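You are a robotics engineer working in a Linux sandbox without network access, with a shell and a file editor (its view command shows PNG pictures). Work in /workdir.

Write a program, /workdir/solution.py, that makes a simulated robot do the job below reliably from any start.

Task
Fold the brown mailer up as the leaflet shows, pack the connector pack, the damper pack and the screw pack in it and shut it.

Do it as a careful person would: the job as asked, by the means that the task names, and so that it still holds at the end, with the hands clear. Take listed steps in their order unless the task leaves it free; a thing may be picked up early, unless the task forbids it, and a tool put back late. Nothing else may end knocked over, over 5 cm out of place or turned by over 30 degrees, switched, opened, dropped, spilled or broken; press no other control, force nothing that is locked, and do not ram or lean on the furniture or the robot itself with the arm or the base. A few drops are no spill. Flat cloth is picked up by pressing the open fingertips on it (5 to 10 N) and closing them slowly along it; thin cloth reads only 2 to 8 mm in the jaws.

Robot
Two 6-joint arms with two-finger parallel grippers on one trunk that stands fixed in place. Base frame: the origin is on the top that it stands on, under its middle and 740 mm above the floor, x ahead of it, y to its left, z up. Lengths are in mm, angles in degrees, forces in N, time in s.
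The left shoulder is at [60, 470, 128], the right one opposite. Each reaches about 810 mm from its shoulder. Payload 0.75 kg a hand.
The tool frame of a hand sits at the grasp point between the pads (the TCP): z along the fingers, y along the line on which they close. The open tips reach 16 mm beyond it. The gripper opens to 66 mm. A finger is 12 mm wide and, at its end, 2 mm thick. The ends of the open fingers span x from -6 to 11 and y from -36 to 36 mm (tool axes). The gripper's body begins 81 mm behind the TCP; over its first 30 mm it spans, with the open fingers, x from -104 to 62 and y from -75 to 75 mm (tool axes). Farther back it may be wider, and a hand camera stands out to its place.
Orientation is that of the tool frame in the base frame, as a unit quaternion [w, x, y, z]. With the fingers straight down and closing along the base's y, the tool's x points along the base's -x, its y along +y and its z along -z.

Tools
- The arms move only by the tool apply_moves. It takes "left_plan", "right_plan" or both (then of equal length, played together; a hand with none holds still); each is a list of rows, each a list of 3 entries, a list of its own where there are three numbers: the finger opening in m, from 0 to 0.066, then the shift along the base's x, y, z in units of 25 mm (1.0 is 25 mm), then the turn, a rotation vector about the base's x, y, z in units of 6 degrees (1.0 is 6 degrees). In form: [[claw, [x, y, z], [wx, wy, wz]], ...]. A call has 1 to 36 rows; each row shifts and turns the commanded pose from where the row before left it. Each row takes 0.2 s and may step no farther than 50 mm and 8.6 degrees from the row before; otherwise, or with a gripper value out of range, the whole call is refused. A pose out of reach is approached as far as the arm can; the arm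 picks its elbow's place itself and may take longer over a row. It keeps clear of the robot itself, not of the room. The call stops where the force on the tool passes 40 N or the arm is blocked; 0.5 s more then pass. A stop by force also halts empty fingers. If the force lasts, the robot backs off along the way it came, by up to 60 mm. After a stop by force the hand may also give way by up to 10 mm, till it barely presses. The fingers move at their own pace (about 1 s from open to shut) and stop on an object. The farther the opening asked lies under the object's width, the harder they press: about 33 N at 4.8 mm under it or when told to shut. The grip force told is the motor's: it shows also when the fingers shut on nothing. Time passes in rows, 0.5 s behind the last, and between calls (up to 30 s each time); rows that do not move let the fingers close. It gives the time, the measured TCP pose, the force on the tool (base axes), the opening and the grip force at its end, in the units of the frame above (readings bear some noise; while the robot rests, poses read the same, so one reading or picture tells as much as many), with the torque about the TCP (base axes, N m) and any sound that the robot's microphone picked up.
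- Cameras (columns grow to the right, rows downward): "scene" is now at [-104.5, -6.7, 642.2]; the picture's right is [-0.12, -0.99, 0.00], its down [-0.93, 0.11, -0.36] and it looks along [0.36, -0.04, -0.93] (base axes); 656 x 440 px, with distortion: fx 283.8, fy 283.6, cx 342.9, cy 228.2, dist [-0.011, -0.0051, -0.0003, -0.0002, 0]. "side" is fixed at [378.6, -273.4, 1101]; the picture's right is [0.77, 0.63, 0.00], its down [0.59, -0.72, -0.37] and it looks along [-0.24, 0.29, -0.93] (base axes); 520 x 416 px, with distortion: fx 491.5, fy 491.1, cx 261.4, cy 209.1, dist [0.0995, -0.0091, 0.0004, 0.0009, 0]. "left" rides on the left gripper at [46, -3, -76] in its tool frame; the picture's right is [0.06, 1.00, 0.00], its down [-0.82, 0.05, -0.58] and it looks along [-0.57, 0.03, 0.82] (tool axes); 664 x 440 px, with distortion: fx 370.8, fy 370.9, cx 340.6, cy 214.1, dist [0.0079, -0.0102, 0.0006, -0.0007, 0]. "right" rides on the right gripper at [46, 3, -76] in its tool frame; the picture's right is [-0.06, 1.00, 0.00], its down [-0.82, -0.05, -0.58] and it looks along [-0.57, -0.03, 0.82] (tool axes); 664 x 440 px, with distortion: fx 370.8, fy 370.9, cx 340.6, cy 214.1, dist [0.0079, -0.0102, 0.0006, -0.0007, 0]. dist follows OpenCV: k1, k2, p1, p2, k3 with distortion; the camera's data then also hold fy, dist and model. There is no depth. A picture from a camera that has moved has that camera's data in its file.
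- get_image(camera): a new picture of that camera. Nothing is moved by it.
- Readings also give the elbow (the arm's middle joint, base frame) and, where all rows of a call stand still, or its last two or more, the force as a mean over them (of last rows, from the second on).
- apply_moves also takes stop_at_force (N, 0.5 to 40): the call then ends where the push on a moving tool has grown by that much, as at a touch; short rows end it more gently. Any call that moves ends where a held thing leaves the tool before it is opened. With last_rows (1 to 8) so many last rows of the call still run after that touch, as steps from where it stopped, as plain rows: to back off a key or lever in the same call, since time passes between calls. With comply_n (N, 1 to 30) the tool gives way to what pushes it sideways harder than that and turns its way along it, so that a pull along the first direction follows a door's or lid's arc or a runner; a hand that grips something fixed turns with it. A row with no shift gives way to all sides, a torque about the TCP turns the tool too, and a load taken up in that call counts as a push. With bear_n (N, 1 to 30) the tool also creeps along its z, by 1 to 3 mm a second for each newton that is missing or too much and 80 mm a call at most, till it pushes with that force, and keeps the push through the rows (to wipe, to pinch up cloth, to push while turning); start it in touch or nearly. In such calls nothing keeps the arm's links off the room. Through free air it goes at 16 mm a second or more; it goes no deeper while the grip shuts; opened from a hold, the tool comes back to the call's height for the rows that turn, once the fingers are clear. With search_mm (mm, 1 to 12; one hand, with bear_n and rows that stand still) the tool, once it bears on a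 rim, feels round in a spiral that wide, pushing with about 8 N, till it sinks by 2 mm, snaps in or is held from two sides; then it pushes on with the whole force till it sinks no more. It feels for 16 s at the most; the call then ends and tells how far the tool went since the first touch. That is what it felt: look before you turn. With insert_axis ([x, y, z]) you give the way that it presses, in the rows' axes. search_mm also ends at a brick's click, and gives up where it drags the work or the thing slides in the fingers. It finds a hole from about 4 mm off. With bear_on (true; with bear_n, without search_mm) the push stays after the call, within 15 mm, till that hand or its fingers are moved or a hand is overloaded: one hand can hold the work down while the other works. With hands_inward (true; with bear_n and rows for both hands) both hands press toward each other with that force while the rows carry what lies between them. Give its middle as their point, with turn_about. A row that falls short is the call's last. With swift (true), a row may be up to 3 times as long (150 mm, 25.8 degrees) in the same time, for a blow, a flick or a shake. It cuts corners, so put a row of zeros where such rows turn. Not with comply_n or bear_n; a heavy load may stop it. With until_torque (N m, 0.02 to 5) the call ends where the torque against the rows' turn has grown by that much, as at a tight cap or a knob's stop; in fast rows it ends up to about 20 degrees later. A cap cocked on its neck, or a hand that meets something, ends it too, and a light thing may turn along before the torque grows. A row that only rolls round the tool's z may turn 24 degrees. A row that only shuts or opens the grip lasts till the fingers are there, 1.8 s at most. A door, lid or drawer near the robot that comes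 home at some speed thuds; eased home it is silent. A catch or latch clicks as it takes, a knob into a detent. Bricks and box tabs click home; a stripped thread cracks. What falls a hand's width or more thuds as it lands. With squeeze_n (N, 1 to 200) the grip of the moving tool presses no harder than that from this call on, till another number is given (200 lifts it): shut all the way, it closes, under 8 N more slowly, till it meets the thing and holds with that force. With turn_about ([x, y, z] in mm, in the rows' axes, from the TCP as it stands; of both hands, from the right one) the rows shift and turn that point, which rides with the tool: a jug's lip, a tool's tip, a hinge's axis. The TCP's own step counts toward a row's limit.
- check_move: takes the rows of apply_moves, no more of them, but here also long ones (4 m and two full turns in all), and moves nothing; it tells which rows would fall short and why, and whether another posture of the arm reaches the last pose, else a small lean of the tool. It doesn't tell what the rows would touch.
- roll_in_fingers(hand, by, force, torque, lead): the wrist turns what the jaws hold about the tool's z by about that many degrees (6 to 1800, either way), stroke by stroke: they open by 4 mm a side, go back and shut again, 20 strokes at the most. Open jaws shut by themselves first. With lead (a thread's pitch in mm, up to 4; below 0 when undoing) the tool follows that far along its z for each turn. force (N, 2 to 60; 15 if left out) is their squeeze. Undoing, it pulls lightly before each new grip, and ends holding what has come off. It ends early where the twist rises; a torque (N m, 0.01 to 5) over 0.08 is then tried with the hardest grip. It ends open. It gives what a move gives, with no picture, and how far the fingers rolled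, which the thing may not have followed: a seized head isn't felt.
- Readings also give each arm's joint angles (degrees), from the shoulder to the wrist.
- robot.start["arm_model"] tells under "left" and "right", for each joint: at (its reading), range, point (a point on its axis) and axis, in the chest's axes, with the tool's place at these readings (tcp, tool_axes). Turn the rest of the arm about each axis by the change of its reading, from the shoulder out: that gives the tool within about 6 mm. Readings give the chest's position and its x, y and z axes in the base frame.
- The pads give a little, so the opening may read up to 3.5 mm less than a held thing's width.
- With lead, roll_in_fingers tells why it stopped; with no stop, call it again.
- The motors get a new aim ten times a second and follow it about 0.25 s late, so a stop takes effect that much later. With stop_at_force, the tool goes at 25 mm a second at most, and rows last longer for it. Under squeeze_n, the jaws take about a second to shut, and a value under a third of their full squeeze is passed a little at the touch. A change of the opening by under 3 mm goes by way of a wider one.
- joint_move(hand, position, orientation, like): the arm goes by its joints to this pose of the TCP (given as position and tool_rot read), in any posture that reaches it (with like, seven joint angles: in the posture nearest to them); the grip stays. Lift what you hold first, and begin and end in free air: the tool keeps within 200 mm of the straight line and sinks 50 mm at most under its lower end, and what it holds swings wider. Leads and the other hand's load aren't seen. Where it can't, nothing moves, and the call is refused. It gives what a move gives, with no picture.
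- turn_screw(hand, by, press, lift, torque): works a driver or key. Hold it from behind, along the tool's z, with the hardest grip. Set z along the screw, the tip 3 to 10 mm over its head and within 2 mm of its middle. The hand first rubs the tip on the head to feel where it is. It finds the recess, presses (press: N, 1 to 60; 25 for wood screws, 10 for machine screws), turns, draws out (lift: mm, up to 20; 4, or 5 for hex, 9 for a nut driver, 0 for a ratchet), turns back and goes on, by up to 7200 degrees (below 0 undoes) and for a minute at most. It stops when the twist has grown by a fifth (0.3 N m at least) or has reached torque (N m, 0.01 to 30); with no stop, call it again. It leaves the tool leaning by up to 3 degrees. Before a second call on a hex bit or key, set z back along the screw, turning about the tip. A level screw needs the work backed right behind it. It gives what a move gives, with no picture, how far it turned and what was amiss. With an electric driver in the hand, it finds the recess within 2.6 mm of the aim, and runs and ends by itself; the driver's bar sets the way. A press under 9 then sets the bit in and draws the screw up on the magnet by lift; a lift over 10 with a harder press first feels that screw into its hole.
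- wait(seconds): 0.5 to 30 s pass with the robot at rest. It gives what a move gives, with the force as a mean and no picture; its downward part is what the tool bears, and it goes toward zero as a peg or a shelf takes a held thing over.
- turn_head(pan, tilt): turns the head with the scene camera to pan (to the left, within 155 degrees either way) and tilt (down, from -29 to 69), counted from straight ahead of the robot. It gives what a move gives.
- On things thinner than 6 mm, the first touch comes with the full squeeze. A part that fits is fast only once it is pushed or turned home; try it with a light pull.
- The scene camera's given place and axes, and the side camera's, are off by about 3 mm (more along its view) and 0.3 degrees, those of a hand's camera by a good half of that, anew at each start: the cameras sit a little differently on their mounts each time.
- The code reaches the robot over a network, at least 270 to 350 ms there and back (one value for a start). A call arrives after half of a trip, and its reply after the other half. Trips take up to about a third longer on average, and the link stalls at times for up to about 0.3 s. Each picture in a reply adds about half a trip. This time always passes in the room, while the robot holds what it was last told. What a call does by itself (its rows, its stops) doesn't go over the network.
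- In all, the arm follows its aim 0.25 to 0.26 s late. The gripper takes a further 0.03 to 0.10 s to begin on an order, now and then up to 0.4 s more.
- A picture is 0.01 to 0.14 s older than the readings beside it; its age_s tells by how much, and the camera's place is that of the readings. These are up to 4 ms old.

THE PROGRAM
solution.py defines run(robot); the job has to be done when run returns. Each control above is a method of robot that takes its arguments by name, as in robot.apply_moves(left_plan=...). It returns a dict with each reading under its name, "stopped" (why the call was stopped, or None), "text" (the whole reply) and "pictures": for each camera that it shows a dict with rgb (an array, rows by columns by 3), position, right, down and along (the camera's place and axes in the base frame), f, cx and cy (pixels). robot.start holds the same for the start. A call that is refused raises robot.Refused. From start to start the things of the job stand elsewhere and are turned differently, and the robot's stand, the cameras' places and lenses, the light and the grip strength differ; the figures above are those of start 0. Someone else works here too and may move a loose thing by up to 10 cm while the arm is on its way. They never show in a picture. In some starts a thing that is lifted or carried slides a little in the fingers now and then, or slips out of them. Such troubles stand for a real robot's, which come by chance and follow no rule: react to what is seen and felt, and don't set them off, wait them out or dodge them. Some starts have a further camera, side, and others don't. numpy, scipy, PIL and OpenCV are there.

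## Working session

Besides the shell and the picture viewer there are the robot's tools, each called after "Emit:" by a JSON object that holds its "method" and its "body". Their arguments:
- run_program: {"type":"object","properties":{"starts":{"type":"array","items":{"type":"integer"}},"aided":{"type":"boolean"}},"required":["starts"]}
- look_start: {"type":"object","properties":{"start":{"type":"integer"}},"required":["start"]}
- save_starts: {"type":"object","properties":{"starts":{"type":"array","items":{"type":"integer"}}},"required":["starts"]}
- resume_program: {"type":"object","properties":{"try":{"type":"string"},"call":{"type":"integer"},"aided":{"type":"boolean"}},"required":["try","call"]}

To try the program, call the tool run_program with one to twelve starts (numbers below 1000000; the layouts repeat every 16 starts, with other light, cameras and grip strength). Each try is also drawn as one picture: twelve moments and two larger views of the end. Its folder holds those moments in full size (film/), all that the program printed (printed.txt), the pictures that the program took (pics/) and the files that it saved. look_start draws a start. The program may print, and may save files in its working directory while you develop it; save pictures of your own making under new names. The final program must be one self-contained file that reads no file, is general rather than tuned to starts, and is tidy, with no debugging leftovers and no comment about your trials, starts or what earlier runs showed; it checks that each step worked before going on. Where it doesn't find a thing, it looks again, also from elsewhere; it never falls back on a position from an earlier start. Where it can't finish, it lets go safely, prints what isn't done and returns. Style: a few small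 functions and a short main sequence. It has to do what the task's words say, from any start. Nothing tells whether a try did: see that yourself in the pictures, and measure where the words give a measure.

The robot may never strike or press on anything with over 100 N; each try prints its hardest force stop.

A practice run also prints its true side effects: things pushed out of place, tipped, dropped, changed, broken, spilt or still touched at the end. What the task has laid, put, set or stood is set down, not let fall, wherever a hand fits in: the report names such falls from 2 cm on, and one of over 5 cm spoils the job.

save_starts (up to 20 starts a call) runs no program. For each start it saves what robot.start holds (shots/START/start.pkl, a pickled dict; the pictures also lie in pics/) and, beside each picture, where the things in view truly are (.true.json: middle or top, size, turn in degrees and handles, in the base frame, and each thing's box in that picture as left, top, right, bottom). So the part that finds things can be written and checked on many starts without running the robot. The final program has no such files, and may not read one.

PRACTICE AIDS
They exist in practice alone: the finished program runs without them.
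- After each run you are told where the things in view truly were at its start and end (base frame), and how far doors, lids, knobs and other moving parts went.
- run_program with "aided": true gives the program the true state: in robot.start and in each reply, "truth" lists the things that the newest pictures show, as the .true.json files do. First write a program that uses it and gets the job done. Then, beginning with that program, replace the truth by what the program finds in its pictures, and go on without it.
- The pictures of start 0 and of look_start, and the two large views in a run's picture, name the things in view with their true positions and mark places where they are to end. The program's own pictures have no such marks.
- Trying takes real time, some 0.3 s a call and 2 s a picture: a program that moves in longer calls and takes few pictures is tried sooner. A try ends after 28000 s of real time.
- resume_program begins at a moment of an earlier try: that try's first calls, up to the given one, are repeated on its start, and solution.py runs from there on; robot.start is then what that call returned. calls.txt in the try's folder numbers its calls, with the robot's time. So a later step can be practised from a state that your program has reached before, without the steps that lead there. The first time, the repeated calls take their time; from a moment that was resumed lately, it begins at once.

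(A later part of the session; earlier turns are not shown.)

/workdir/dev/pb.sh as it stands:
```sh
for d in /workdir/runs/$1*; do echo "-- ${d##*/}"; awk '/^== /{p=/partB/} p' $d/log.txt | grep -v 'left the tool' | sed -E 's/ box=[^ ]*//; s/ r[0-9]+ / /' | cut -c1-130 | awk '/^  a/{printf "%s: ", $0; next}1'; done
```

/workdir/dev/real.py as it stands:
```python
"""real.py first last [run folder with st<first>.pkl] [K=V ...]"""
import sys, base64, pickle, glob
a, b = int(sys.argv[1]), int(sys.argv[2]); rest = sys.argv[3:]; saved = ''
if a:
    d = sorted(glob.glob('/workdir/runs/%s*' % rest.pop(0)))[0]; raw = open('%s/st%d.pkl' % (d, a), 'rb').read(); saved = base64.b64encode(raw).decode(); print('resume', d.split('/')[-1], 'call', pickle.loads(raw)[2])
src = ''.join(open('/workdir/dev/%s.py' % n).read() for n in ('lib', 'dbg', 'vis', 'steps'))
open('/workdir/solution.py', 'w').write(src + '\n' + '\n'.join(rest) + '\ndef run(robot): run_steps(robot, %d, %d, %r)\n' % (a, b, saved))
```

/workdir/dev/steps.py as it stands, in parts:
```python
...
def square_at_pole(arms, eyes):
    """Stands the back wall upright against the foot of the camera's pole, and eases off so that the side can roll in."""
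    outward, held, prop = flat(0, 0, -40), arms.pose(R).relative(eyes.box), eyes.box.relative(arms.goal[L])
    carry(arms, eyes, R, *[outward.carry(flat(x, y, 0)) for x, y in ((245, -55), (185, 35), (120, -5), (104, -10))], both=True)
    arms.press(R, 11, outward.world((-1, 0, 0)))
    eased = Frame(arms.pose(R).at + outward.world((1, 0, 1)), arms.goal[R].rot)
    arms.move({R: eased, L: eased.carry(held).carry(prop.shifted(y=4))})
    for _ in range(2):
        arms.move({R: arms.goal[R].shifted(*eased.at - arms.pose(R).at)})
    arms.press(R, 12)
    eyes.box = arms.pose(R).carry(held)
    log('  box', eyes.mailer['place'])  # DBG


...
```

Emit:
{"method": "resume_program", "body": {"try": "051_start47", "call": 83, "aided": true}}

```text
start 47: the program ran to its end; ended at 254 s after 56 calls; force stops 0; side effects: spares box front is still touched; spares box back is still touched; picture: runs/058_start47/film.png
truly, at the start (base frame, mm): brown mailer middle [198.0, -43.0, 2.0], turned 118.0 degrees; connector pack middle [207.0, 286.0, 28.0], turned 98.0 degrees; brown mailer inside top [195.0, -45.0, 3.0], turned 118.0 degrees; damper pack middle [285.0, 298.0, 23.0], turned 103.0 degrees; screw pack middle [129.0, 273.0, 22.0], turned 93.0 degrees; parts board middle [204.0, 285.0, 6.0], turned 99.0 degrees; brown mailer left inner wall middle [291.0, -220.0, 2.0], turned to 0.0 degrees (shut 90.0, open 0.0); brown mailer left wall top middle [275.0, -189.0, 2.0], turned to 0.0 degrees (shut 90.0, open 0.0); brown mailer left outer wall middle [259.0, -158.0, 2.0], turned to -0.0 degrees (shut 90.0, open 0.0); brown mailer left back ear middle [176.0, -192.0, 2.0], turned to 0.0 degrees (shut 90.0, open 0.0); brown mailer left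 front ear middle [334.0, -109.0, 2.0], turned to -0.0 degrees (shut 90.0, open 0.0); brown mailer left lid wing middle [90.0, -225.0, 2.0], turned to 0.0 degrees (shut 90.0, open 0.0); brown mailer right front ear middle [221.0, 105.0, 2.0], turned to -0.0 degrees (shut 90.0, open 0.0)
truly, at the end (base frame, mm): brown mailer middle [81.0, -75.0, 2.0], turned 49.0 degrees; connector pack middle [207.0, 286.0, 28.0], turned 98.0 degrees; brown mailer inside top [78.0, -73.0, 3.0], turned 49.0 degrees; damper pack middle [285.0, 298.0, 23.0], turned 103.0 degrees; screw pack middle [129.0, 273.0, 22.0], turned 93.0 degrees; brown mailer front wall middle [126.0, -114.0, 33.0], turned to 88.2 degrees (shut 90.0, open 0.0); brown mailer left front ear middle [47.0, -206.0, 32.0], turned to -0.9 degrees (shut 90.0, open 0.0); brown mailer left outer wall middle [-4.0, -173.0, 2.0], turned to 0.6 degrees (shut 90.0, open 0.0); brown mailer left wall top middle [-27.0, -200.0, 2.0], turned to -0.0 degrees (shut 90.0, open 0.0); brown mailer back wall middle [36.0, -36.0, 33.0], turned to 89.9 degrees (shut 90.0, open 0.0); brown mailer left back ear middle [-43.0, -128.0, 32.0], turned to 0.5 degrees (shut 90.0, open 0.0); brown mailer left lid wing middle [-42.0, -114.0, 122.0], turned to 0.7 degrees (shut 90.0, open 0.0); brown mailer right front ear middle [169.0, -25.0, 33.0], turned to 89.5 degrees (shut 90.0, open 0.0); brown mailer left inner wall middle [-49.0, -226.0, 2.0], turned to -0.0 degrees (shut 90.0, open 0.0); brown mailer lid middle [30.0, -31.0, 121.0], turned to -8.4 degrees (shut 90.0, open 0.0); brown mailer right inner wall middle [141.0, -6.0, 33.0], turned to 86.7 degrees (shut 90.0, open 0.0)
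truly, parts that move: brown mailer left inner wall turns from 90 (shut) to 0 (open) degrees: 0 at the start, 0 to 0 on the way, -0 at the end; brown mailer left wall top turns from 90 (shut) to 0 (open) degrees: 0 at the start, 0 to 0 on the way, -0 at the end; brown mailer left outer wall turns from 90 (shut) to 0 (open) degrees: -0 at the start, -0 to 0.6 on the way, 0.6 at the end; brown mailer left back ear turns from 90 (shut) to 0 (open) degrees: 0 at the start, 0 to 0.6 on the way, 0.5 at the end; brown mailer left front ear turns from 90 (shut) to 0 (open) degrees: -0 at the start, -1 to -0 on the way, -0.9 at the end; brown mailer left lid wing turns from 90 (shut) to 0 (open) degrees: 0 at the start, 0 to 0.8 on the way, 0.7 at the end; brown mailer right front ear turns from 90 (shut) to 0 (open) degrees: -0 at the start, -0.9 to 169.5 on the way, 89.5 at the end; brown mailer front wall turns from 90 (shut) to 0 (open) degrees: 66.8 at the start, 66.8 to 90.1 on the way, 88.2 at the end
```

```bash
cd /workdir/dev; grep -B8 -m1 '^  box' ../runs/058_start47/log.txt | sed -E 's/ r[0-9]+ / /g; s/ g[0-9]+//g; s/l\([^)]*\) e\([^)]*\) F\([^)]*\)//' | cut -c1-110 | tail -8; bash pb.sh 058 | head -24
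```

```text
220  r(59 -55 30) e(6 6 0) F(7 -1 6) | fw=89 lid=-8 box=80,-76,2/-41/0
222 r(59 -56 30) e(8 6 0) F(8 -1 8) | 
222 r(58 -55 31) e(9 6 0) F(10 -3 10) | 
224 r(59 -55 31) e(-1 0 -1) F(-1 1 1)  | Liw=4 Lwt=4
225 r(61 -55 31) e(1 1 -2) F(-1 2 -1) | bw=90
226 r(61 -55 31) e(3 0 -3) F(2 -1 -1) | bw=88 box=80,-78,2/-41/0
227 r(60 -54 30) e(1 1 2) F(4 -7 17) | bw=90 box=79,-77,2/-41/0
  box [ 79.1 -76.  -40.1]
-- 058_start47
== 4 partB call 125 Lbe=89 Lfe=89 Liw=4 Low=89 Lwt=4 bw=90 fw=89 lid=-8
233 l(13 86 17) e(2 -1 5) F(1 -1 3) g32 | Liw=56 Lwt=98 tabL(64.7 6.9)
234 l(11 90 21) e(0 -6 1) F(2 -4 -4) g23 | Liw=74 Lwt=90 tabL(74.2 4.6)
236 l(11 94 24) e(0 -1 -8) F(1 0 1) g14 | Liw=103 Lwt=71 tabL(85.4 4.3)
237 l(6 95 25) e(-3 -1 -7) F(0 -2 -3) g16 |
238 l(6 96 25) e(-1 0 -1) F(-1 0 6) g9 | Liw=108 tabL(91.8 3.8)
   !! heard: click, click
240 l(8 96 21) e(0 -3 7) F(-3 2 15) g9 | Liw=100 Lwt=80 tabL(91.8 2.8)
241 l(9 94 11) e(1 -2 1) F(-2 1 0) g26 |  tabL(90.6 2.9)
243 l(6 96 85) e(-2 0 -5) F(0 -1 -2) g26 | 
246 l(7 76 75) e(-1 0 0) F(0 -1 1) g0 | 
248 l(8 75 65) e(0 -1 6) F(-5 4 10) g0 |  tabL(90.7 2.8)
249 l(8 75 64) e(0 -2 8) F(-7 4 12) g0 | Liw=91 Lwt=88 tabL(90.6 1.9)
250 l(8 75 64) e(0 -1 10) F(-7 7 15) g0 | Liw=87 Lwt=93 tabL(91.7 1.3)
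251 l(8 75 64) e(1 -1 12) F(-9 9 17) g0 | 
254 l(-57 395 167) e(-2 -1 -3) F(3 0 0) g66 |  tabL(91.0 1.3)
```

```bash
cd /workdir/dev; sed -i 's/outward.world((1, 0, 1))/outward.world((4, 0, 1))/' steps.py; cp steps.py steps9.py; python real.py 0 9 "SNAP=None"
```

```text
(no output)
```

Emit:
{"method": "run_program", "body": {"starts": [48,49,50,51,52,53,54,55,56,57,58,59], "aided": true}}

```text
start 48: the program ran to its end; ended at 586 s after 316 calls; force stops 0; side effects: none; picture: runs/059_start48/film.png
truly, at the start (base frame, mm): brown mailer middle [172.0, -87.0, 2.0], turned 66.0 degrees; connector pack middle [106.0, 291.0, 28.0], turned 103.0 degrees; brown mailer inside top [169.0, -85.0, 3.0], turned 66.0 degrees; damper pack middle [183.0, 309.0, 23.0], turned 108.0 degrees; screw pack middle [30.0, 272.0, 22.0], turned 98.0 degrees; brown mailer right front ear middle [303.0, -13.0, 2.0], turned to -0.0 degrees (shut 90.0, open 0.0); brown mailer right outer wall middle [226.0, 32.0, 2.0], turned to -0.0 degrees (shut 90.0, open 0.0); brown mailer right wall top middle [240.0, 64.0, 2.0], turned to 0.0 degrees (shut 90.0, open 0.0); brown mailer right inner wall middle [254.0, 95.0, 2.0], turned to 0.0 degrees (shut 90.0, open 0.0); brown mailer front wall middle [255.0, -124.0, 2.0], turned to 0.0 degrees (shut 90.0, open 0.0); brown mailer right back ear middle [141.0, 60.0, 2.0], turned to 0.0 degrees (shut 90.0, open 0.0); brown mailer back wall middle [90.0, -49.0, 2.0], turned to -0.0 degrees (shut 90.0, open 0.0); brown mailer left front ear middle [204.0, -234.0, 2.0], turned to -0.0 degrees (shut 90.0, open 0.0); brown mailer right lid wing middle [53.0, 88.0, 2.0], turned to 0.0 degrees (shut 90.0, open 0.0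); brown mailer left outer wall middle [119.0, -205.0, 2.0], turned to -0.0 degrees (shut 90.0, open 0.0); brown mailer lid middle [9.0, -13.0, 2.0], turned to -0.0 degrees (shut 90.0, open 0.0)
truly, at the end (base frame, mm): brown mailer middle [115.0, -14.0, 2.0], turned 90.0 degrees; connector pack middle [110.0, -61.0, 19.0], turned -180.0 degrees; brown mailer inside top [111.0, -14.0, 3.0], turned 90.0 degrees; screw pack middle [114.0, 37.0, 13.0], turned 179.0 degrees; parts board middle [104.0, 290.0, 6.0], turned 104.0 degrees; brown mailer left front ear middle [149.0, -109.0, 33.0], turned to 89.5 degrees (shut 90.0, open 0.0); brown mailer left wall top middle [115.0, -109.0, 64.0], turned to 92.6 degrees (shut 90.0, open 0.0); brown mailer right front ear middle [150.0, 81.0, 33.0], turned to 89.5 degrees (shut 90.0, open 0.0); brown mailer right wall top middle [115.0, 82.0, 64.0], turned to 93.2 degrees (shut 90.0, open 0.0); brown mailer left outer wall middle [115.0, -112.0, 33.0], turned to 89.5 degrees (shut 90.0, open 0.0); brown mailer left inner wall middle [115.0, -105.0, 33.0], turned to 86.8 degrees (shut 90.0, open 0.0); brown mailer left lid wing middle [111.0, -101.0, 39.0], turned to 89.0 degrees (shut 90.0, open 0.0); brown mailer right outer wall middle [115.0, 85.0, 33.0], turned to 89.6 degrees (shut 90.0, open 0.0); brown mailer right inner wall middle [115.0, 78.0, 33.0], turned to 86.2 degrees (shut 90.0, open 0.0); brown mailer right lid wing middle [112.0, 74.0, 39.0], turned to 89.0 degrees (shut 90.0, open 0.0); brown mailer front wall middle [176.0, -14.0, 33.0], turned to 86.9 degrees (shut 90.0, open 0.0)
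truly, parts that move: brown mailer right front ear turns from 90 (shut) to 0 (open) degrees: -0 at the start, -0.6 to 165 on the way, 89.5 at the end; brown mailer right outer wall turns from 90 (shut) to 0 (open) degrees: -0 at the start, -0.4 to 90.5 on the way, 89.6 at the end; brown mailer right wall top turns from 90 (shut) to 0 (open) degrees: 0 at the start, 0 to 99.3 on the way, 93.2 at the end; brown mailer right inner wall turns from 90 (shut) to 0 (open) degrees: 0 at the start, 0 to 100.7 on the way, 86.2 at the end; brown mailer front wall turns from 90 (shut) to 0 (open) degrees: 0 at the start, 0 to 99.8 on the way, 86.9 at the end; brown mailer right back ear turns from 90 (shut) to 0 (open) degrees: 0 at the start, -2.6 to 129 on the way, 89.5 at the end; brown mailer back wall turns from 90 (shut) to 0 (open) degrees: -0 at the start, -0.1 to 135.9 on the way, 88.3 at the end; brown mailer left front ear turns from 90 (shut) to 0 (open) degrees: -0 at the start, -0.7 to 162.7 on the way, 89.5 at the end

start 49: the program ran to its end; ended at 597 s after 322 calls; force stops 0; side effects: none; picture: runs/059_start49/film.png
truly, at the start (base frame, mm): brown mailer middle [180.0, -43.0, 2.0], turned 66.0 degrees; connector pack middle [141.0, 334.0, 28.0], turned 86.0 degrees; brown mailer inside top [177.0, -41.0, 3.0], turned 66.0 degrees; damper pack middle [220.0, 330.0, 23.0], turned 91.0 degrees; screw pack middle [62.0, 338.0, 22.0], turned 81.0 degrees; parts board middle [138.0, 334.0, 6.0], turned 87.0 degrees; brown mailer right inner wall middle [262.0, 139.0, 2.0], turned to 0.0 degrees (shut 90.0, open 0.0); brown mailer right wall top middle [248.0, 107.0, 2.0], turned to 0.0 degrees (shut 90.0, open 0.0); brown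 mailer right outer wall middle [233.0, 76.0, 2.0], turned to -0.0 degrees (shut 90.0, open 0.0); brown mailer right back ear middle [149.0, 104.0, 2.0], turned to 0.0 degrees (shut 90.0, open 0.0); brown mailer right front ear middle [311.0, 31.0, 2.0], turned to -0.0 degrees (shut 90.0, open 0.0); brown mailer right lid wing middle [61.0, 132.0, 2.0], turned to 0.0 degrees (shut 90.0, open 0.0); brown mailer left front ear middle [212.0, -190.0, 2.0], turned to -0.0 degrees (shut 90.0, open 0.0)
truly, at the end (base frame, mm): brown mailer middle [116.0, -13.0, 2.0], turned 90.0 degrees; connector pack middle [113.0, -62.0, 19.0], turned -179.0 degrees; brown mailer inside top [112.0, -13.0, 3.0], turned 90.0 degrees; damper pack middle [114.0, -6.0, 14.0], turned 180.0 degrees; screw pack middle [126.0, 40.0, 13.0], turned 175.0 degrees; parts board middle [138.0, 334.0, 6.0], turned 87.0 degrees; brown mailer left front ear middle [149.0, -108.0, 33.0], turned to 89.5 degrees (shut 90.0, open 0.0); brown mailer left wall top middle [115.0, -108.0, 64.0], turned to 93.0 degrees (shut 90.0, open 0.0); brown mailer right front ear middle [150.0, 82.0, 33.0], turned to 89.5 degrees (shut 90.0, open 0.0); brown mailer right wall top middle [116.0, 82.0, 64.0], turned to 92.9 degrees (shut 90.0, open 0.0); brown mailer left outer wall middle [115.0, -112.0, 33.0], turned to 89.6 degrees (shut 90.0, open 0.0); brown mailer left inner wall middle [115.0, -104.0, 33.0], turned to 86.3 degrees (shut 90.0, open 0.0); brown mailer left lid wing middle [111.0, -100.0, 39.0], turned to 89.0 degrees (shut 90.0, open 0.0); brown mailer right outer wall middle [116.0, 86.0, 33.0], turned to 89.6 degrees (shut 90.0, open 0.0); brown mailer right inner wall middle [116.0, 78.0, 33.0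], turned to 86.4 degrees (shut 90.0, open 0.0); brown mailer right lid wing middle [112.0, 74.0, 39.0], turned to 89.0 degrees (shut 90.0, open 0.0)
truly, parts that move: brown mailer right inner wall turns from 90 (shut) to 0 (open) degrees: 0 at the start, 0 to 108.4 on the way, 86.4 at the end; brown mailer right wall top turns from 90 (shut) to 0 (open) degrees: 0 at the start, 0 to 99.1 on the way, 92.9 at the end; brown mailer right outer wall turns from 90 (shut) to 0 (open) degrees: -0 at the start, -0.6 to 90.4 on the way, 89.6 at the end; brown mailer right back ear turns from 90 (shut) to 0 (open) degrees: 0 at the start, -2.4 to 127.3 on the way, 89.5 at the end; brown mailer right front ear turns from 90 (shut) to 0 (open) degrees: -0 at the start, -0.9 to 162.7 on the way, 89.5 at the end; brown mailer right lid wing turns from 90 (shut) to 0 (open) degrees: 0 at the start, 0 to 90 on the way, 89 at the end; brown mailer left front ear turns from 90 (shut) to 0 (open) degrees: -0 at the start, -1.1 to 163.9 on the way, 89.5 at the end; brown mailer front wall turns from 90 (shut) to 0 (open) degrees: 0 at the start, 0 to 97.4 on the way, 87.5 at the end

start 50: the program ran to its end; ended at 610 s after 325 calls; force stops 0; side effects: none; picture: runs/059_start50/film.png
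truly, at the start (base frame, mm): brown mailer middle [168.0, -78.0, 2.0], turned 118.0 degrees; connector pack middle [116.0, 256.0, 28.0], turned 106.0 degrees; brown mailer inside top [164.0, -80.0, 3.0], turned 118.0 degrees; damper pack middle [191.0, 279.0, 23.0], turned 111.0 degrees; screw pack middle [40.0, 232.0, 22.0], turned 101.0 degrees; brown mailer left inner wall middle [262.0, -254.0, 2.0], turned to 0.0 degrees (shut 90.0, open 0.0); brown mailer left wall top middle [245.0, -224.0, 2.0], turned to 0.0 degrees (shut 90.0, open 0.0); parts board middle [113.0, 255.0, 6.0], turned 107.0 degrees; brown mailer left outer wall middle [229.0, -193.0, 2.0], turned to -0.0 degrees (shut 90.0, open 0.0); brown mailer left front ear middle [304.0, -143.0, 2.0], turned to -0.0 degrees (shut 90.0, open 0.0); brown mailer left back ear middle [146.0, -227.0, 2.0], turned to 0.0 degrees (shut 90.0, open 0.0); brown mailer left lid wing middle [61.0, -260.0, 2.0], turned to 0.0 degrees (shut 90.0, open 0.0)
truly, at the end (base frame, mm): brown mailer middle [114.0, -16.0, 2.0], turned 90.0 degrees; connector pack middle [108.0, -62.0, 19.0], turned -180.0 degrees; brown mailer inside top [110.0, -16.0, 3.0], turned 90.0 degrees; damper pack middle [106.0, -10.0, 14.0], turned 179.0 degrees; screw pack middle [112.0, 38.0, 13.0], turned 179.0 degrees; parts board middle [113.0, 255.0, 6.0], turned 107.0 degrees; brown mailer left front ear middle [148.0, -111.0, 33.0], turned to 89.5 degrees (shut 90.0, open 0.0); brown mailer left wall top middle [113.0, -111.0, 64.0], turned to 91.7 degrees (shut 90.0, open 0.0); brown mailer left outer wall middle [113.0, -114.0, 33.0], turned to 89.5 degrees (shut 90.0, open 0.0); brown mailer right front ear middle [149.0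, 79.0, 33.0], turned to 89.5 degrees (shut 90.0, open 0.0); brown mailer left inner wall middle [113.0, -107.0, 33.0], turned to 87.6 degrees (shut 90.0, open 0.0); brown mailer left lid wing middle [110.0, -103.0, 39.0], turned to 89.0 degrees (shut 90.0, open 0.0); brown mailer right wall top middle [114.0, 80.0, 64.0], turned to 92.0 degrees (shut 90.0, open 0.0); brown mailer right outer wall middle [114.0, 83.0, 33.0], turned to 89.5 degrees (shut 90.0, open 0.0); brown mailer right inner wall middle [114.0, 76.0, 33.0], turned to 87.3 degrees (shut 90.0, open 0.0); brown mailer left back ear middle [80.0, -111.0, 32.0], turned to 89.5 degrees (shut 90.0, open 0.0)
truly, parts that move: brown mailer left inner wall turns from 90 (shut) to 0 (open) degrees: 0 at the start, 0 to 109.2 on the way, 87.6 at the end; brown mailer left wall top turns from 90 (shut) to 0 (open) degrees: 0 at the start, 0 to 99.1 on the way, 91.7 at the end; brown mailer left outer wall turns from 90 (shut) to 0 (open) degrees: -0 at the start, -0 to 90.4 on the way, 89.5 at the end; brown mailer left front ear turns from 90 (shut) to 0 (open) degrees: -0 at the start, -1.3 to 163.4 on the way, 89.5 at the end; brown mailer left back ear turns from 90 (shut) to 0 (open) degrees: 0 at the start, -2.8 to 161 on the way, 89.5 at the end; brown mailer left lid wing turns from 90 (shut) to 0 (open) degrees: 0 at the start, 0 to 92.2 on the way, 89 at the end; brown mailer right front ear turns from 90 (shut) to 0 (open) degrees: -0 at the start, -1.1 to 169.3 on the way, 89.5 at the end; brown mailer front wall turns from 90 (shut) to 0 (open) degrees: 0 at the start, 0 to 99.2 on the way, 87 at the end

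start 51: the program ran to its end; ended at 616 s after 341 calls; force stops 0; side effects: none; picture: runs/059_start51/film.png
truly, at the start (base frame, mm): brown mailer middle [179.0, -29.0, 2.0], turned 78.0 degrees; connector pack middle [126.0, 269.0, 28.0], turned 99.0 degrees; brown mailer inside top [175.0, -29.0, 3.0], turned 78.0 degrees; damper pack middle [204.0, 282.0, 23.0], turned 104.0 degrees; screw pack middle [48.0, 256.0, 22.0], turned 94.0 degrees; brown mailer left front ear middle [241.0, -166.0, 2.0], turned to -0.0 degrees (shut 90.0, open 0.0); brown mailer right inner wall middle [220.0, 166.0, 2.0], turned to 0.0 degrees (shut 90.0, open 0.0); parts board middle [123.0, 268.0, 6.0], turned 100.0 degrees; brown mailer left inner wall middle [138.0, -224.0, 2.0], turned to 0.0 degrees (shut 90.0, open 0.0); brown mailer left wall top middle [145.0, -191.0, 2.0], turned to 0.0 degrees (shut 90.0, open 0.0); brown mailer right wall top middle [212.0, 132.0, 2.0], turned to 0.0 degrees (shut 90.0, open 0.0); brown mailer left outer wall middle [152.0, -157.0, 2.0], turned to -0.0 degrees (shut 90.0, open 0.0); brown mailer right front ear middle [291.0, 71.0, 2.0], turned to -0.0 degrees (shut 90.0, open 0.0)
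truly, at the end (base frame, mm): brown mailer middle [265.0, -10.0, 2.0], turned 114.0 degrees; connector pack middle [277.0, -56.0, 19.0], turned -156.0 degrees; brown mailer inside top [261.0, -12.0, 3.0], turned 114.0 degrees; damper pack middle [258.0, -9.0, 14.0], turned -157.0 degrees; screw pack middle [240.0, 36.0, 13.0], turned -158.0 degrees; brown mailer left lid wing middle [243.0, -140.0, 121.0], turned to 0.6 degrees (shut 90.0, open 0.0); brown mailer left wall top middle [303.0, -97.0, 64.0], turned to 93.1 degrees (shut 90.0, open 0.0); brown mailer left back ear middle [274.0, -110.0, 32.0], turned to 89.5 degrees (shut 90.0, open 0.0); brown mailer left outer wall middle [305.0, -100.0, 33.0], turned to 89.6 degrees (shut 90.0, open 0.0); brown mailer left inner wall middle [302.0, -94.0, 33.0], turned to 86.2 degrees (shut 90.0, open 0.0); brown mailer right front ear middle [258.0, 91.0, 33.0], turned to 89.5 degrees (shut 90.0, open 0.0); brown mailer right wall top middle [227.0, 77.0, 64.0], turned to 92.8 degrees (shut 90.0, open 0.0); brown mailer left front ear middle [335.0, -83.0, 33.0], turned to 89.5 degrees (shut 90.0, open 0.0); brown mailer tuck flap middle [180.0, -47.0, 203.0], turned to 0.1 degrees (shut 90.0, open 0.0); brown mailer right outer wall middle [225.0, 80.0, 33.0], turned to 89.6 degrees (shut 90.0, open 0.0); brown mailer right inner wall middle [228.0, 74.0, 33.0], turned to 86.5 degrees (shut 90.0, open 0.0)
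truly, parts that move: brown mailer left front ear turns from 90 (shut) to 0 (open) degrees: -0 at the start, -1.1 to 162.5 on the way, 89.5 at the end; brown mailer right inner wall turns from 90 (shut) to 0 (open) degrees: 0 at the start, 0 to 100.7 on the way, 86.5 at the end; brown mailer left inner wall turns from 90 (shut) to 0 (open) degrees: 0 at the start, 0 to 106.9 on the way, 86.2 at the end; brown mailer left wall top turns from 90 (shut) to 0 (open) degrees: 0 at the start, 0 to 98.9 on the way, 93.1 at the end; brown mailer right wall top turns from 90 (shut) to 0 (open) degrees: 0 at the start, 0 to 99.2 on the way, 92.8 at the end; brown mailer left outer wall turns from 90 (shut) to 0 (open) degrees: -0 at the start, -0 to 90.4 on the way, 89.6 at the end; brown mailer right front ear turns from 90 (shut) to 0 (open) degrees: -0 at the start, -0.8 to 163 on the way, 89.5 at the end; brown mailer right outer wall turns from 90 (shut) to 0 (open) degrees: -0 at the start, -0.6 to 90.5 on the way, 89.6 at the end
bend_tuck: the card is not between the fingers
bend_tuck: the card is not between the fingers
bend_tuck: the card is not between the fingers

start 52: the program ran to its end; ended at 582 s after 321 calls; force stops 0; side effects: none; picture: runs/059_start52/film.png
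truly, at the start (base frame, mm): brown mailer middle [181.0, -98.0, 2.0], turned 110.0 degrees; connector pack middle [136.0, 288.0, 28.0], turned 95.0 degrees; brown mailer inside top [178.0, -99.0, 3.0], turned 110.0 degrees; damper pack middle [215.0, 297.0, 23.0], turned 100.0 degrees; screw pack middle [58.0, 279.0, 22.0], turned 90.0 degrees; brown mailer left inner wall middle [249.0, -285.0, 2.0], turned to 0.0 degrees (shut 90.0, open 0.0); brown mailer left wall top middle [238.0, -253.0, 2.0], turned to 0.0 degrees (shut 90.0, open 0.0); parts board middle [133.0, 288.0, 6.0], turned 96.0 degrees; brown mailer left front ear middle [307.0, -181.0, 2.0], turned to -0.0 degrees (shut 90.0, open 0.0); brown mailer left outer wall middle [226.0, -220.0, 2.0], turned to -0.0 degrees (shut 90.0, open 0.0); brown mailer left back ear middle [139.0, -242.0, 2.0], turned to 0.0 degrees (shut 90.0, open 0.0); brown mailer right front ear middle [224.0, 46.0, 2.0], turned to -0.0 degrees (shut 90.0, open 0.0); brown mailer right inner wall middle [113.0, 89.0, 2.0], turned to 0.0 degrees (shut 90.0, open 0.0); brown mailer right wall top middle [125.0, 57.0, 2.0], turned to 0.0 degrees (shut 90.0, open 0.0)
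truly, at the end (base frame, mm): brown mailer middle [112.0, -16.0, 2.0], turned 89.0 degrees; connector pack middle [106.0, -64.0, 19.0], turned 179.0 degrees; brown mailer inside top [108.0, -15.0, 3.0], turned 89.0 degrees; screw pack middle [108.0, 35.0, 13.0], turned 178.0 degrees; parts board middle [133.0, 288.0, 6.0], turned 96.0 degrees; brown mailer left front ear middle [144.0, -111.0, 33.0], turned to 89.5 degrees (shut 90.0, open 0.0); brown mailer left wall top middle [110.0, -111.0, 64.0], turned to 92.4 degrees (shut 90.0, open 0.0); brown mailer right front ear middle [149.0, 79.0, 33.0], turned to 89.5 degrees (shut 90.0, open 0.0); brown mailer right wall top middle [114.0, 80.0, 64.0], turned to 92.4 degrees (shut 90.0, open 0.0); brown mailer left outer wall middle [110.0, -114.0, 33.0], turned to 89.5 degrees (shut 90.0, open 0.0); brown mailer left inner wall middle [110.0, -107.0, 33.0], turned to 87.0 degrees (shut 90.0, open 0.0); brown mailer left lid wing middle [106.0, -103.0, 39.0], turned to 89.0 degrees (shut 90.0, open 0.0); brown mailer right outer wall middle [114.0, 83.0, 33.0], turned to 89.5 degrees (shut 90.0, open 0.0); brown mailer right inner wall middle [114.0, 76.0, 33.0], turned to 87.0 degrees (shut 90.0, open 0.0); brown mailer right lid wing middle [110.0, 72.0, 39.0], turned to 89.0 degrees (shut 90.0, open 0.0); brown mailer left back ear middle [76.0, -110.0, 33.0], turned to 89.5 degrees (shut 90.0, open 0.0)
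truly, parts that move: brown mailer left inner wall turns from 90 (shut) to 0 (open) degrees: 0 at the start, 0 to 109.2 on the way, 87 at the end; brown mailer left wall top turns from 90 (shut) to 0 (open) degrees: 0 at the start, 0 to 99 on the way, 92.4 at the end; brown mailer left front ear turns from 90 (shut) to 0 (open) degrees: -0 at the start, -0.8 to 162.4 on the way, 89.5 at the end; brown mailer left outer wall turns from 90 (shut) to 0 (open) degrees: -0 at the start, -0 to 90.4 on the way, 89.5 at the end; brown mailer left back ear turns from 90 (shut) to 0 (open) degrees: 0 at the start, -2.7 to 155.4 on the way, 89.5 at the end; brown mailer right front ear turns from 90 (shut) to 0 (open) degrees: -0 at the start, -0.7 to 164.8 on the way, 89.5 at the end; brown mailer right inner wall turns from 90 (shut) to 0 (open) degrees: 0 at the start, 0 to 109.6 on the way, 87 at the end; brown mailer right wall top turns from 90 (shut) to 0 (open) degrees: 0 at the start, 0 to 98.9 on the way, 92.4 at the end

start 53: the program ran to its end; ended at 447 s after 247 calls; force stops 0; side effects: spares box flap is still touched; picture: runs/059_start53/film.png
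truly, at the start (base frame, mm): brown mailer middle [152.0, -108.0, 2.0], turned 70.0 degrees; connector pack middle [135.0, 282.0, 28.0], turned 85.0 degrees; brown mailer inside top [149.0, -107.0, 3.0], turned 70.0 degrees; damper pack middle [214.0, 277.0, 23.0], turned 90.0 degrees; screw pack middle [56.0, 288.0, 22.0], turned 80.0 degrees; brown mailer right front ear middle [278.0, -25.0, 2.0], turned to -0.0 degrees (shut 90.0, open 0.0); brown mailer right wall top middle [209.0, 47.0, 2.0], turned to 0.0 degrees (shut 90.0, open 0.0); brown mailer right outer wall middle [197.0, 14.0, 2.0], turned to -0.0 degrees (shut 90.0, open 0.0); brown mailer right inner wall middle [221.0, 79.0, 2.0], turned to 0.0 degrees (shut 90.0, open 0.0); brown mailer front wall middle [237.0, -139.0, 2.0], turned to 0.0 degrees (shut 90.0, open 0.0); brown mailer right back ear middle [110.0, 36.0, 2.0], turned to 0.0 degrees (shut 90.0, open 0.0); brown mailer back wall middle [67.0, -77.0, 2.0], turned to -0.0 degrees (shut 90.0, open 0.0); brown mailer left front ear middle [194.0, -253.0, 2.0], turned to -0.0 degrees (shut 90.0, open 0.0); brown mailer right lid wing middle [21.0, 58.0, 2.0], turned to 0.0 degrees (shut 90.0, open 0.0); brown mailer left outer wall middle [107.0, -230.0, 2.0], turned to -0.0 degrees (shut 90.0, open 0.0); brown mailer lid middle [-16.0, -46.0, 2.0], turned to -0.0 degrees (shut 90.0, open 0.0)
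truly, at the end (base frame, mm): brown mailer middle [83.0, -87.0, 2.0], turned 44.0 degrees; connector pack middle [135.0, 282.0, 28.0], turned 85.0 degrees; brown mailer inside top [80.0, -84.0, 3.0], turned 44.0 degrees; damper pack middle [214.0, 277.0, 23.0], turned 90.0 degrees; screw pack middle [56.0, 288.0, 22.0], turned 80.0 degrees; parts board middle [132.0, 282.0, 6.0], turned 86.0 degrees; brown mailer front wall middle [132.0, -138.0, 30.0], turned to 67.2 degrees (shut 90.0, open 0.0); brown mailer right front ear middle [186.0, -53.0, 39.0], turned to 84.1 degrees (shut 90.0, open 0.0); brown mailer right lid wing middle [100.0, 55.0, 118.0], turned to 0.1 degrees (shut 90.0, open 0.0); brown mailer right wall top middle [187.0, 12.0, 49.0], turned to 35.9 degrees (shut 90.0, open 0.0); brown mailer left front ear middle [44.0, -222.0, 29.0], turned to -1.0 degrees (shut 90.0, open 0.0); brown mailer right inner wall middle [167.0, -6.0, 67.0], turned to 71.1 degrees (shut 90.0, open 0.0); brown mailer right outer wall middle [170.0, -4.0, 24.0], turned to 44.6 degrees (shut 90.0, open 0.0); brown mailer right back ear middle [129.0, 11.0, 36.0], turned to 76.2 degrees (shut 90.0, open 0.0); brown mailer left outer wall middle [-11.0, -177.0, 2.0], turned to 0.0 degrees (shut 90.0, open 0.0); brown mailer back wall middle [38.0, -40.0, 33.0], turned to 79.8 degrees (shut 90.0, open 0.0)
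truly, parts that move: brown mailer right front ear turns from 90 (shut) to 0 (open) degrees: -0 at the start, -1.1 to 163.2 on the way, 84.1 at the end; brown mailer right wall top turns from 90 (shut) to 0 (open) degrees: 0 at the start, 0 to 68.3 on the way, 35.9 at the end; brown mailer right outer wall turns from 90 (shut) to 0 (open) degrees: -0 at the start, -0.8 to 90.4 on the way, 44.6 at the end; brown mailer right inner wall turns from 90 (shut) to 0 (open) degrees: 0 at the start, 0 to 121.3 on the way, 71.1 at the end; brown mailer front wall turns from 90 (shut) to 0 (open) degrees: 0 at the start, 0 to 99.5 on the way, 67.2 at the end; brown mailer right back ear turns from 90 (shut) to 0 (open) degrees: 0 at the start, -3.8 to 130.5 on the way, 76.2 at the end; brown mailer back wall turns from 90 (shut) to 0 (open) degrees: -0 at the start, -0.1 to 136.6 on the way, 79.8 at the end; brown mailer left front ear turns from 90 (shut) to 0 (open) degrees: -0 at the start, -1.4 to -0 on the way, -1 at the end
fold_side: the tabs did not click home
fold_side: the tabs did not click home
fold_side: the tabs did not click home

start 54: the program ran to its end; ended at 584 s after 323 calls; force stops 0; side effects: none; picture: runs/059_start54/film.png
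truly, at the start (base frame, mm): brown mailer middle [165.0, -93.0, 2.0], turned 75.0 degrees; connector pack middle [130.0, 284.0, 28.0], turned 84.0 degrees; brown mailer inside top [161.0, -92.0, 3.0], turned 75.0 degrees; damper pack middle [209.0, 277.0, 23.0], turned 89.0 degrees; screw pack middle [52.0, 291.0, 22.0], turned 79.0 degrees; parts board middle [127.0, 284.0, 6.0], turned 85.0 degrees; brown mailer left front ear middle [219.0, -234.0, 2.0], turned to -0.0 degrees (shut 90.0, open 0.0); brown mailer right inner wall middle [218.0, 99.0, 2.0], turned to 0.0 degrees (shut 90.0, open 0.0); brown mailer right wall top middle [209.0, 66.0, 2.0], turned to 0.0 degrees (shut 90.0, open 0.0); brown mailer left inner wall middle [112.0, -285.0, 2.0], turned to 0.0 degrees (shut 90.0, open 0.0); brown mailer left wall top middle [121.0, -252.0, 2.0], turned to 0.0 degrees (shut 90.0, open 0.0); brown mailer left outer wall middle [130.0, -219.0, 2.0], turned to -0.0 degrees (shut 90.0, open 0.0); brown mailer right outer wall middle [200.0, 32.0, 2.0], turned to -0.0 degrees (shut 90.0, open 0.0); brown mailer front wall middle [252.0, -117.0, 2.0], turned to 0.0 degrees (shut 90.0, open 0.0); brown mailer right front ear middle [283.0, 0.0, 2.0], turned to -0.0 degrees (shut 90.0, open 0.0); brown mailer right back ear middle [111.0, 47.0, 2.0], turned to 0.0 degrees (shut 90.0, open 0.0)
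truly, at the end (base frame, mm): brown mailer middle [112.0, -14.0, 2.0], turned 90.0 degrees; connector pack middle [105.0, -61.0, 19.0], turned -180.0 degrees; brown mailer inside top [108.0, -14.0, 3.0], turned 90.0 degrees; damper pack middle [106.0, -14.0, 14.0], turned 179.0 degrees; screw pack middle [107.0, 37.0, 13.0], turned 179.0 degrees; parts board middle [127.0, 284.0, 6.0], turned 85.0 degrees; brown mailer left front ear middle [147.0, -109.0, 33.0], turned to 89.5 degrees (shut 90.0, open 0.0); brown mailer left wall top middle [112.0, -109.0, 64.0], turned to 92.6 degrees (shut 90.0, open 0.0); brown mailer right front ear middle [146.0, 82.0, 33.0], turned to 89.5 degrees (shut 90.0, open 0.0); brown mailer left outer wall middle [112.0, -112.0, 33.0], turned to 89.6 degrees (shut 90.0, open 0.0); brown mailer left inner wall middle [112.0, -105.0, 33.0], turned to 86.7 degrees (shut 90.0, open 0.0); brown mailer right wall top middle [112.0, 82.0, 64.0], turned to 92.9 degrees (shut 90.0, open 0.0); brown mailer left lid wing middle [110.0, -101.0, 39.0], turned to 89.0 degrees (shut 90.0, open 0.0); brown mailer right outer wall middle [112.0, 85.0, 33.0], turned to 89.6 degrees (shut 90.0, open 0.0); brown mailer right inner wall middle [112.0, 78.0, 33.0], turned to 86.4 degrees (shut 90.0, open 0.0); brown mailer right lid wing middle [109.0, 74.0, 39.0], turned to 89.0 degrees (shut 90.0, open 0.0)
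truly, parts that move: brown mailer left front ear turns from 90 (shut) to 0 (open) degrees: -0 at the start, -1.1 to 161.6 on the way, 89.5 at the end; brown mailer right inner wall turns from 90 (shut) to 0 (open) degrees: 0 at the start, 0 to 109.7 on the way, 86.4 at the end; brown mailer right wall top turns from 90 (shut) to 0 (open) degrees: 0 at the start, 0 to 99 on the way, 92.9 at the end; brown mailer left inner wall turns from 90 (shut) to 0 (open) degrees: 0 at the start, 0 to 109.1 on the way, 86.7 at the end; brown mailer left wall top turns from 90 (shut) to 0 (open) degrees: 0 at the start, 0 to 99.1 on the way, 92.6 at the end; brown mailer left outer wall turns from 90 (shut) to 0 (open) degrees: -0 at the start, -0 to 90.4 on the way, 89.6 at the end; brown mailer right outer wall turns from 90 (shut) to 0 (open) degrees: -0 at the start, -0.7 to 90.5 on the way, 89.6 at the end; brown mailer front wall turns from 90 (shut) to 0 (open) degrees: 0 at the start, 0 to 97 on the way, 86.9 at the end

start 55: the program ran to its end; ended at 571 s after 307 calls; force stops 0; side effects: none; picture: runs/059_start55/film.png
truly, at the start (base frame, mm): brown mailer middle [183.0, -49.0, 2.0], turned 97.0 degrees; connector pack middle [130.0, 287.0, 28.0], turned 86.0 degrees; brown mailer inside top [179.0, -49.0, 3.0], turned 97.0 degrees; damper pack middle [209.0, 284.0, 23.0], turned 91.0 degrees; screw pack middle [51.0, 291.0, 22.0], turned 81.0 degrees; brown mailer left inner wall middle [207.0, -246.0, 2.0], turned to 0.0 degrees (shut 90.0, open 0.0); brown mailer left wall top middle [203.0, -212.0, 2.0], turned to 0.0 degrees (shut 90.0, open 0.0); brown mailer left front ear middle [286.0, -158.0, 2.0], turned to -0.0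 degrees (shut 90.0, open 0.0); brown mailer left outer wall middle [198.0, -178.0, 2.0], turned to -0.0 degrees (shut 90.0, open 0.0); parts board middle [127.0, 287.0, 6.0], turned 87.0 degrees
truly, at the end (base frame, mm): brown mailer middle [112.0, -17.0, 2.0], turned 88.0 degrees; connector pack middle [109.0, -61.0, 19.0], turned 178.0 degrees; brown mailer inside top [108.0, -17.0, 3.0], turned 88.0 degrees; damper pack middle [108.0, -15.0, 14.0], turned 177.0 degrees; screw pack middle [113.0, 35.0, 13.0], turned 176.0 degrees; parts board middle [127.0, 287.0, 6.0], turned 87.0 degrees; brown mailer left front ear middle [143.0, -113.0, 33.0], turned to 89.5 degrees (shut 90.0, open 0.0); brown mailer left wall top middle [108.0, -112.0, 64.0], turned to 92.7 degrees (shut 90.0, open 0.0); brown mailer right front ear middle [150.0, 77.0, 33.0], turned to 89.5 degrees (shut 90.0, open 0.0); brown mailer right wall top middle [116.0, 78.0, 64.0], turned to 92.4 degrees (shut 90.0, open 0.0); brown mailer left outer wall middle [108.0, -115.0, 33.0], turned to 89.5 degrees (shut 90.0, open 0.0); brown mailer left inner wall middle [109.0, -108.0, 33.0], turned to 86.6 degrees (shut 90.0, open 0.0); brown mailer left lid wing middle [105.0, -104.0, 39.0], turned to 89.0 degrees (shut 90.0, open 0.0); brown mailer right outer wall middle [116.0, 82.0, 33.0], turned to 89.5 degrees (shut 90.0, open 0.0); brown mailer right inner wall middle [115.0, 74.0, 33.0], turned to 86.9 degrees (shut 90.0, open 0.0); brown mailer right lid wing middle [112.0, 70.0, 39.0], turned to 89.0 degrees (shut 90.0, open 0.0)
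truly, parts that move: brown mailer left inner wall turns from 90 (shut) to 0 (open) degrees: 0 at the start, 0 to 109.8 on the way, 86.6 at the end; brown mailer left wall top turns from 90 (shut) to 0 (open) degrees: 0 at the start, 0 to 99 on the way, 92.7 at the end; brown mailer left front ear turns from 90 (shut) to 0 (open) degrees: -0 at the start, -0.4 to 163.2 on the way, 89.5 at the end; brown mailer left outer wall turns from 90 (shut) to 0 (open) degrees: -0 at the start, -0.1 to 90.4 on the way, 89.5 at the end; brown mailer right inner wall turns from 90 (shut) to 0 (open) degrees: 0 at the start, 0 to 109.6 on the way, 86.9 at the end; brown mailer right front ear turns from 90 (shut) to 0 (open) degrees: -0 at the start, -0.4 to 161.7 on the way, 89.5 at the end; brown mailer right wall top turns from 90 (shut) to 0 (open) degrees: 0 at the start, 0 to 99.3 on the way, 92.4 at the end; brown mailer left back ear turns from 90 (shut) to 0 (open) degrees: 0 at the start, -3.1 to 160.5 on the way, 89.5 at the end

start 56: the program ran to its end; ended at 577 s after 322 calls; force stops 0; side effects: none; picture: runs/059_start56/film.png
truly, at the start (base frame, mm): brown mailer middle [175.0, -41.0, 2.0], turned 113.0 degrees; connector pack middle [123.0, 302.0, 28.0], turned 83.0 degrees; brown mailer inside top [172.0, -42.0, 3.0], turned 113.0 degrees; damper pack middle [201.0, 294.0, 23.0], turned 88.0 degrees; screw pack middle [44.0, 310.0, 22.0], turned 78.0 degrees; brown mailer front wall middle [258.0, -5.0, 2.0], turned to 0.0 degrees (shut 90.0, open 0.0); brown mailer right front ear middle [210.0, 106.0, 2.0], turned to -0.0 degrees (shut 90.0, open 0.0); brown mailer left front ear middle [305.0, -117.0, 2.0], turned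 to -0.0 degrees (shut 90.0, open 0.0); brown mailer right outer wall middle [124.0, 79.0, 2.0], turned to -0.0 degrees (shut 90.0, open 0.0); brown mailer left outer wall middle [226.0, -160.0, 2.0], turned to -0.0 degrees (shut 90.0, open 0.0); brown mailer right wall top middle [111.0, 111.0, 2.0], turned to 0.0 degrees (shut 90.0, open 0.0); brown mailer left wall top middle [240.0, -192.0, 2.0], turned to 0.0 degrees (shut 90.0, open 0.0); brown mailer back wall middle [92.0, -76.0, 2.0], turned to -0.0 degrees (shut 90.0, open 0.0); brown mailer right inner wall middle [97.0, 142.0, 2.0], turned to 0.0 degrees (shut 90.0, open 0.0); brown mailer left inner wall middle [254.0, -224.0, 2.0], turned to 0.0 degrees (shut 90.0, open 0.0); parts board middle [120.0, 303.0, 6.0], turned 84.0 degrees
truly, at the end (base frame, mm): brown mailer middle [115.0, -16.0, 2.0], turned 88.0 degrees; connector pack middle [109.0, -64.0, 19.0], turned 179.0 degrees; brown mailer inside top [111.0, -16.0, 3.0], turned 88.0 degrees; damper pack middle [109.0, -15.0, 14.0], turned 179.0 degrees; screw pack middle [115.0, 35.0, 13.0], turned 178.0 degrees; parts board middle [120.0, 303.0, 6.0], turned 84.0 degrees; brown mailer left front ear middle [146.0, -113.0, 33.0], turned to 89.5 degrees (shut 90.0, open 0.0); brown mailer left wall top middle [112.0, -112.0, 64.0], turned to 92.9 degrees (shut 90.0, open 0.0); brown mailer right front ear middle [152.0, 78.0, 33.0], turned to 89.5 degrees (shut 90.0, open 0.0); brown mailer left outer wall middle [112.0, -115.0, 33.0], turned to 89.5 degrees (shut 90.0, open 0.0); brown mailer right wall top middle [117.0, 79.0, 64.0], turned to 92.4 degrees (shut 90.0, open 0.0); brown mailer left inner wall middle [112.0, -108.0, 33.0],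 turned to 86.5 degrees (shut 90.0, open 0.0); brown mailer left lid wing middle [108.0, -104.0, 39.0], turned to 89.0 degrees (shut 90.0, open 0.0); brown mailer right outer wall middle [118.0, 82.0, 33.0], turned to 89.5 degrees (shut 90.0, open 0.0); brown mailer right inner wall middle [117.0, 75.0, 33.0], turned to 87.0 degrees (shut 90.0, open 0.0); brown mailer right lid wing middle [113.0, 71.0, 39.0], turned to 89.0 degrees (shut 90.0, open 0.0)
truly, parts that move: brown mailer front wall turns from 90 (shut) to 0 (open) degrees: 0 at the start, 0 to 100.3 on the way, 86.7 at the end; brown mailer right front ear turns from 90 (shut) to 0 (open) degrees: -0 at the start, -0.8 to 165.4 on the way, 89.5 at the end; brown mailer left front ear turns from 90 (shut) to 0 (open) degrees: -0 at the start, -0.9 to 163.4 on the way, 89.5 at the end; brown mailer right outer wall turns from 90 (shut) to 0 (open) degrees: -0 at the start, -0.6 to 90.4 on the way, 89.5 at the end; brown mailer left outer wall turns from 90 (shut) to 0 (open) degrees: -0 at the start, -0 to 90.4 on the way, 89.5 at the end; brown mailer right wall top turns from 90 (shut) to 0 (open) degrees: 0 at the start, 0 to 99 on the way, 92.4 at the end; brown mailer left wall top turns from 90 (shut) to 0 (open) degrees: 0 at the start, 0 to 98.9 on the way, 92.9 at the end; brown mailer back wall turns from 90 (shut) to 0 (open) degrees: -0 at the start, -0 to 134.5 on the way, 88 at the end

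start 57: the program ran to its end; ended at 608 s after 318 calls; force stops 0; side effects: none; picture: runs/059_start57/film.png
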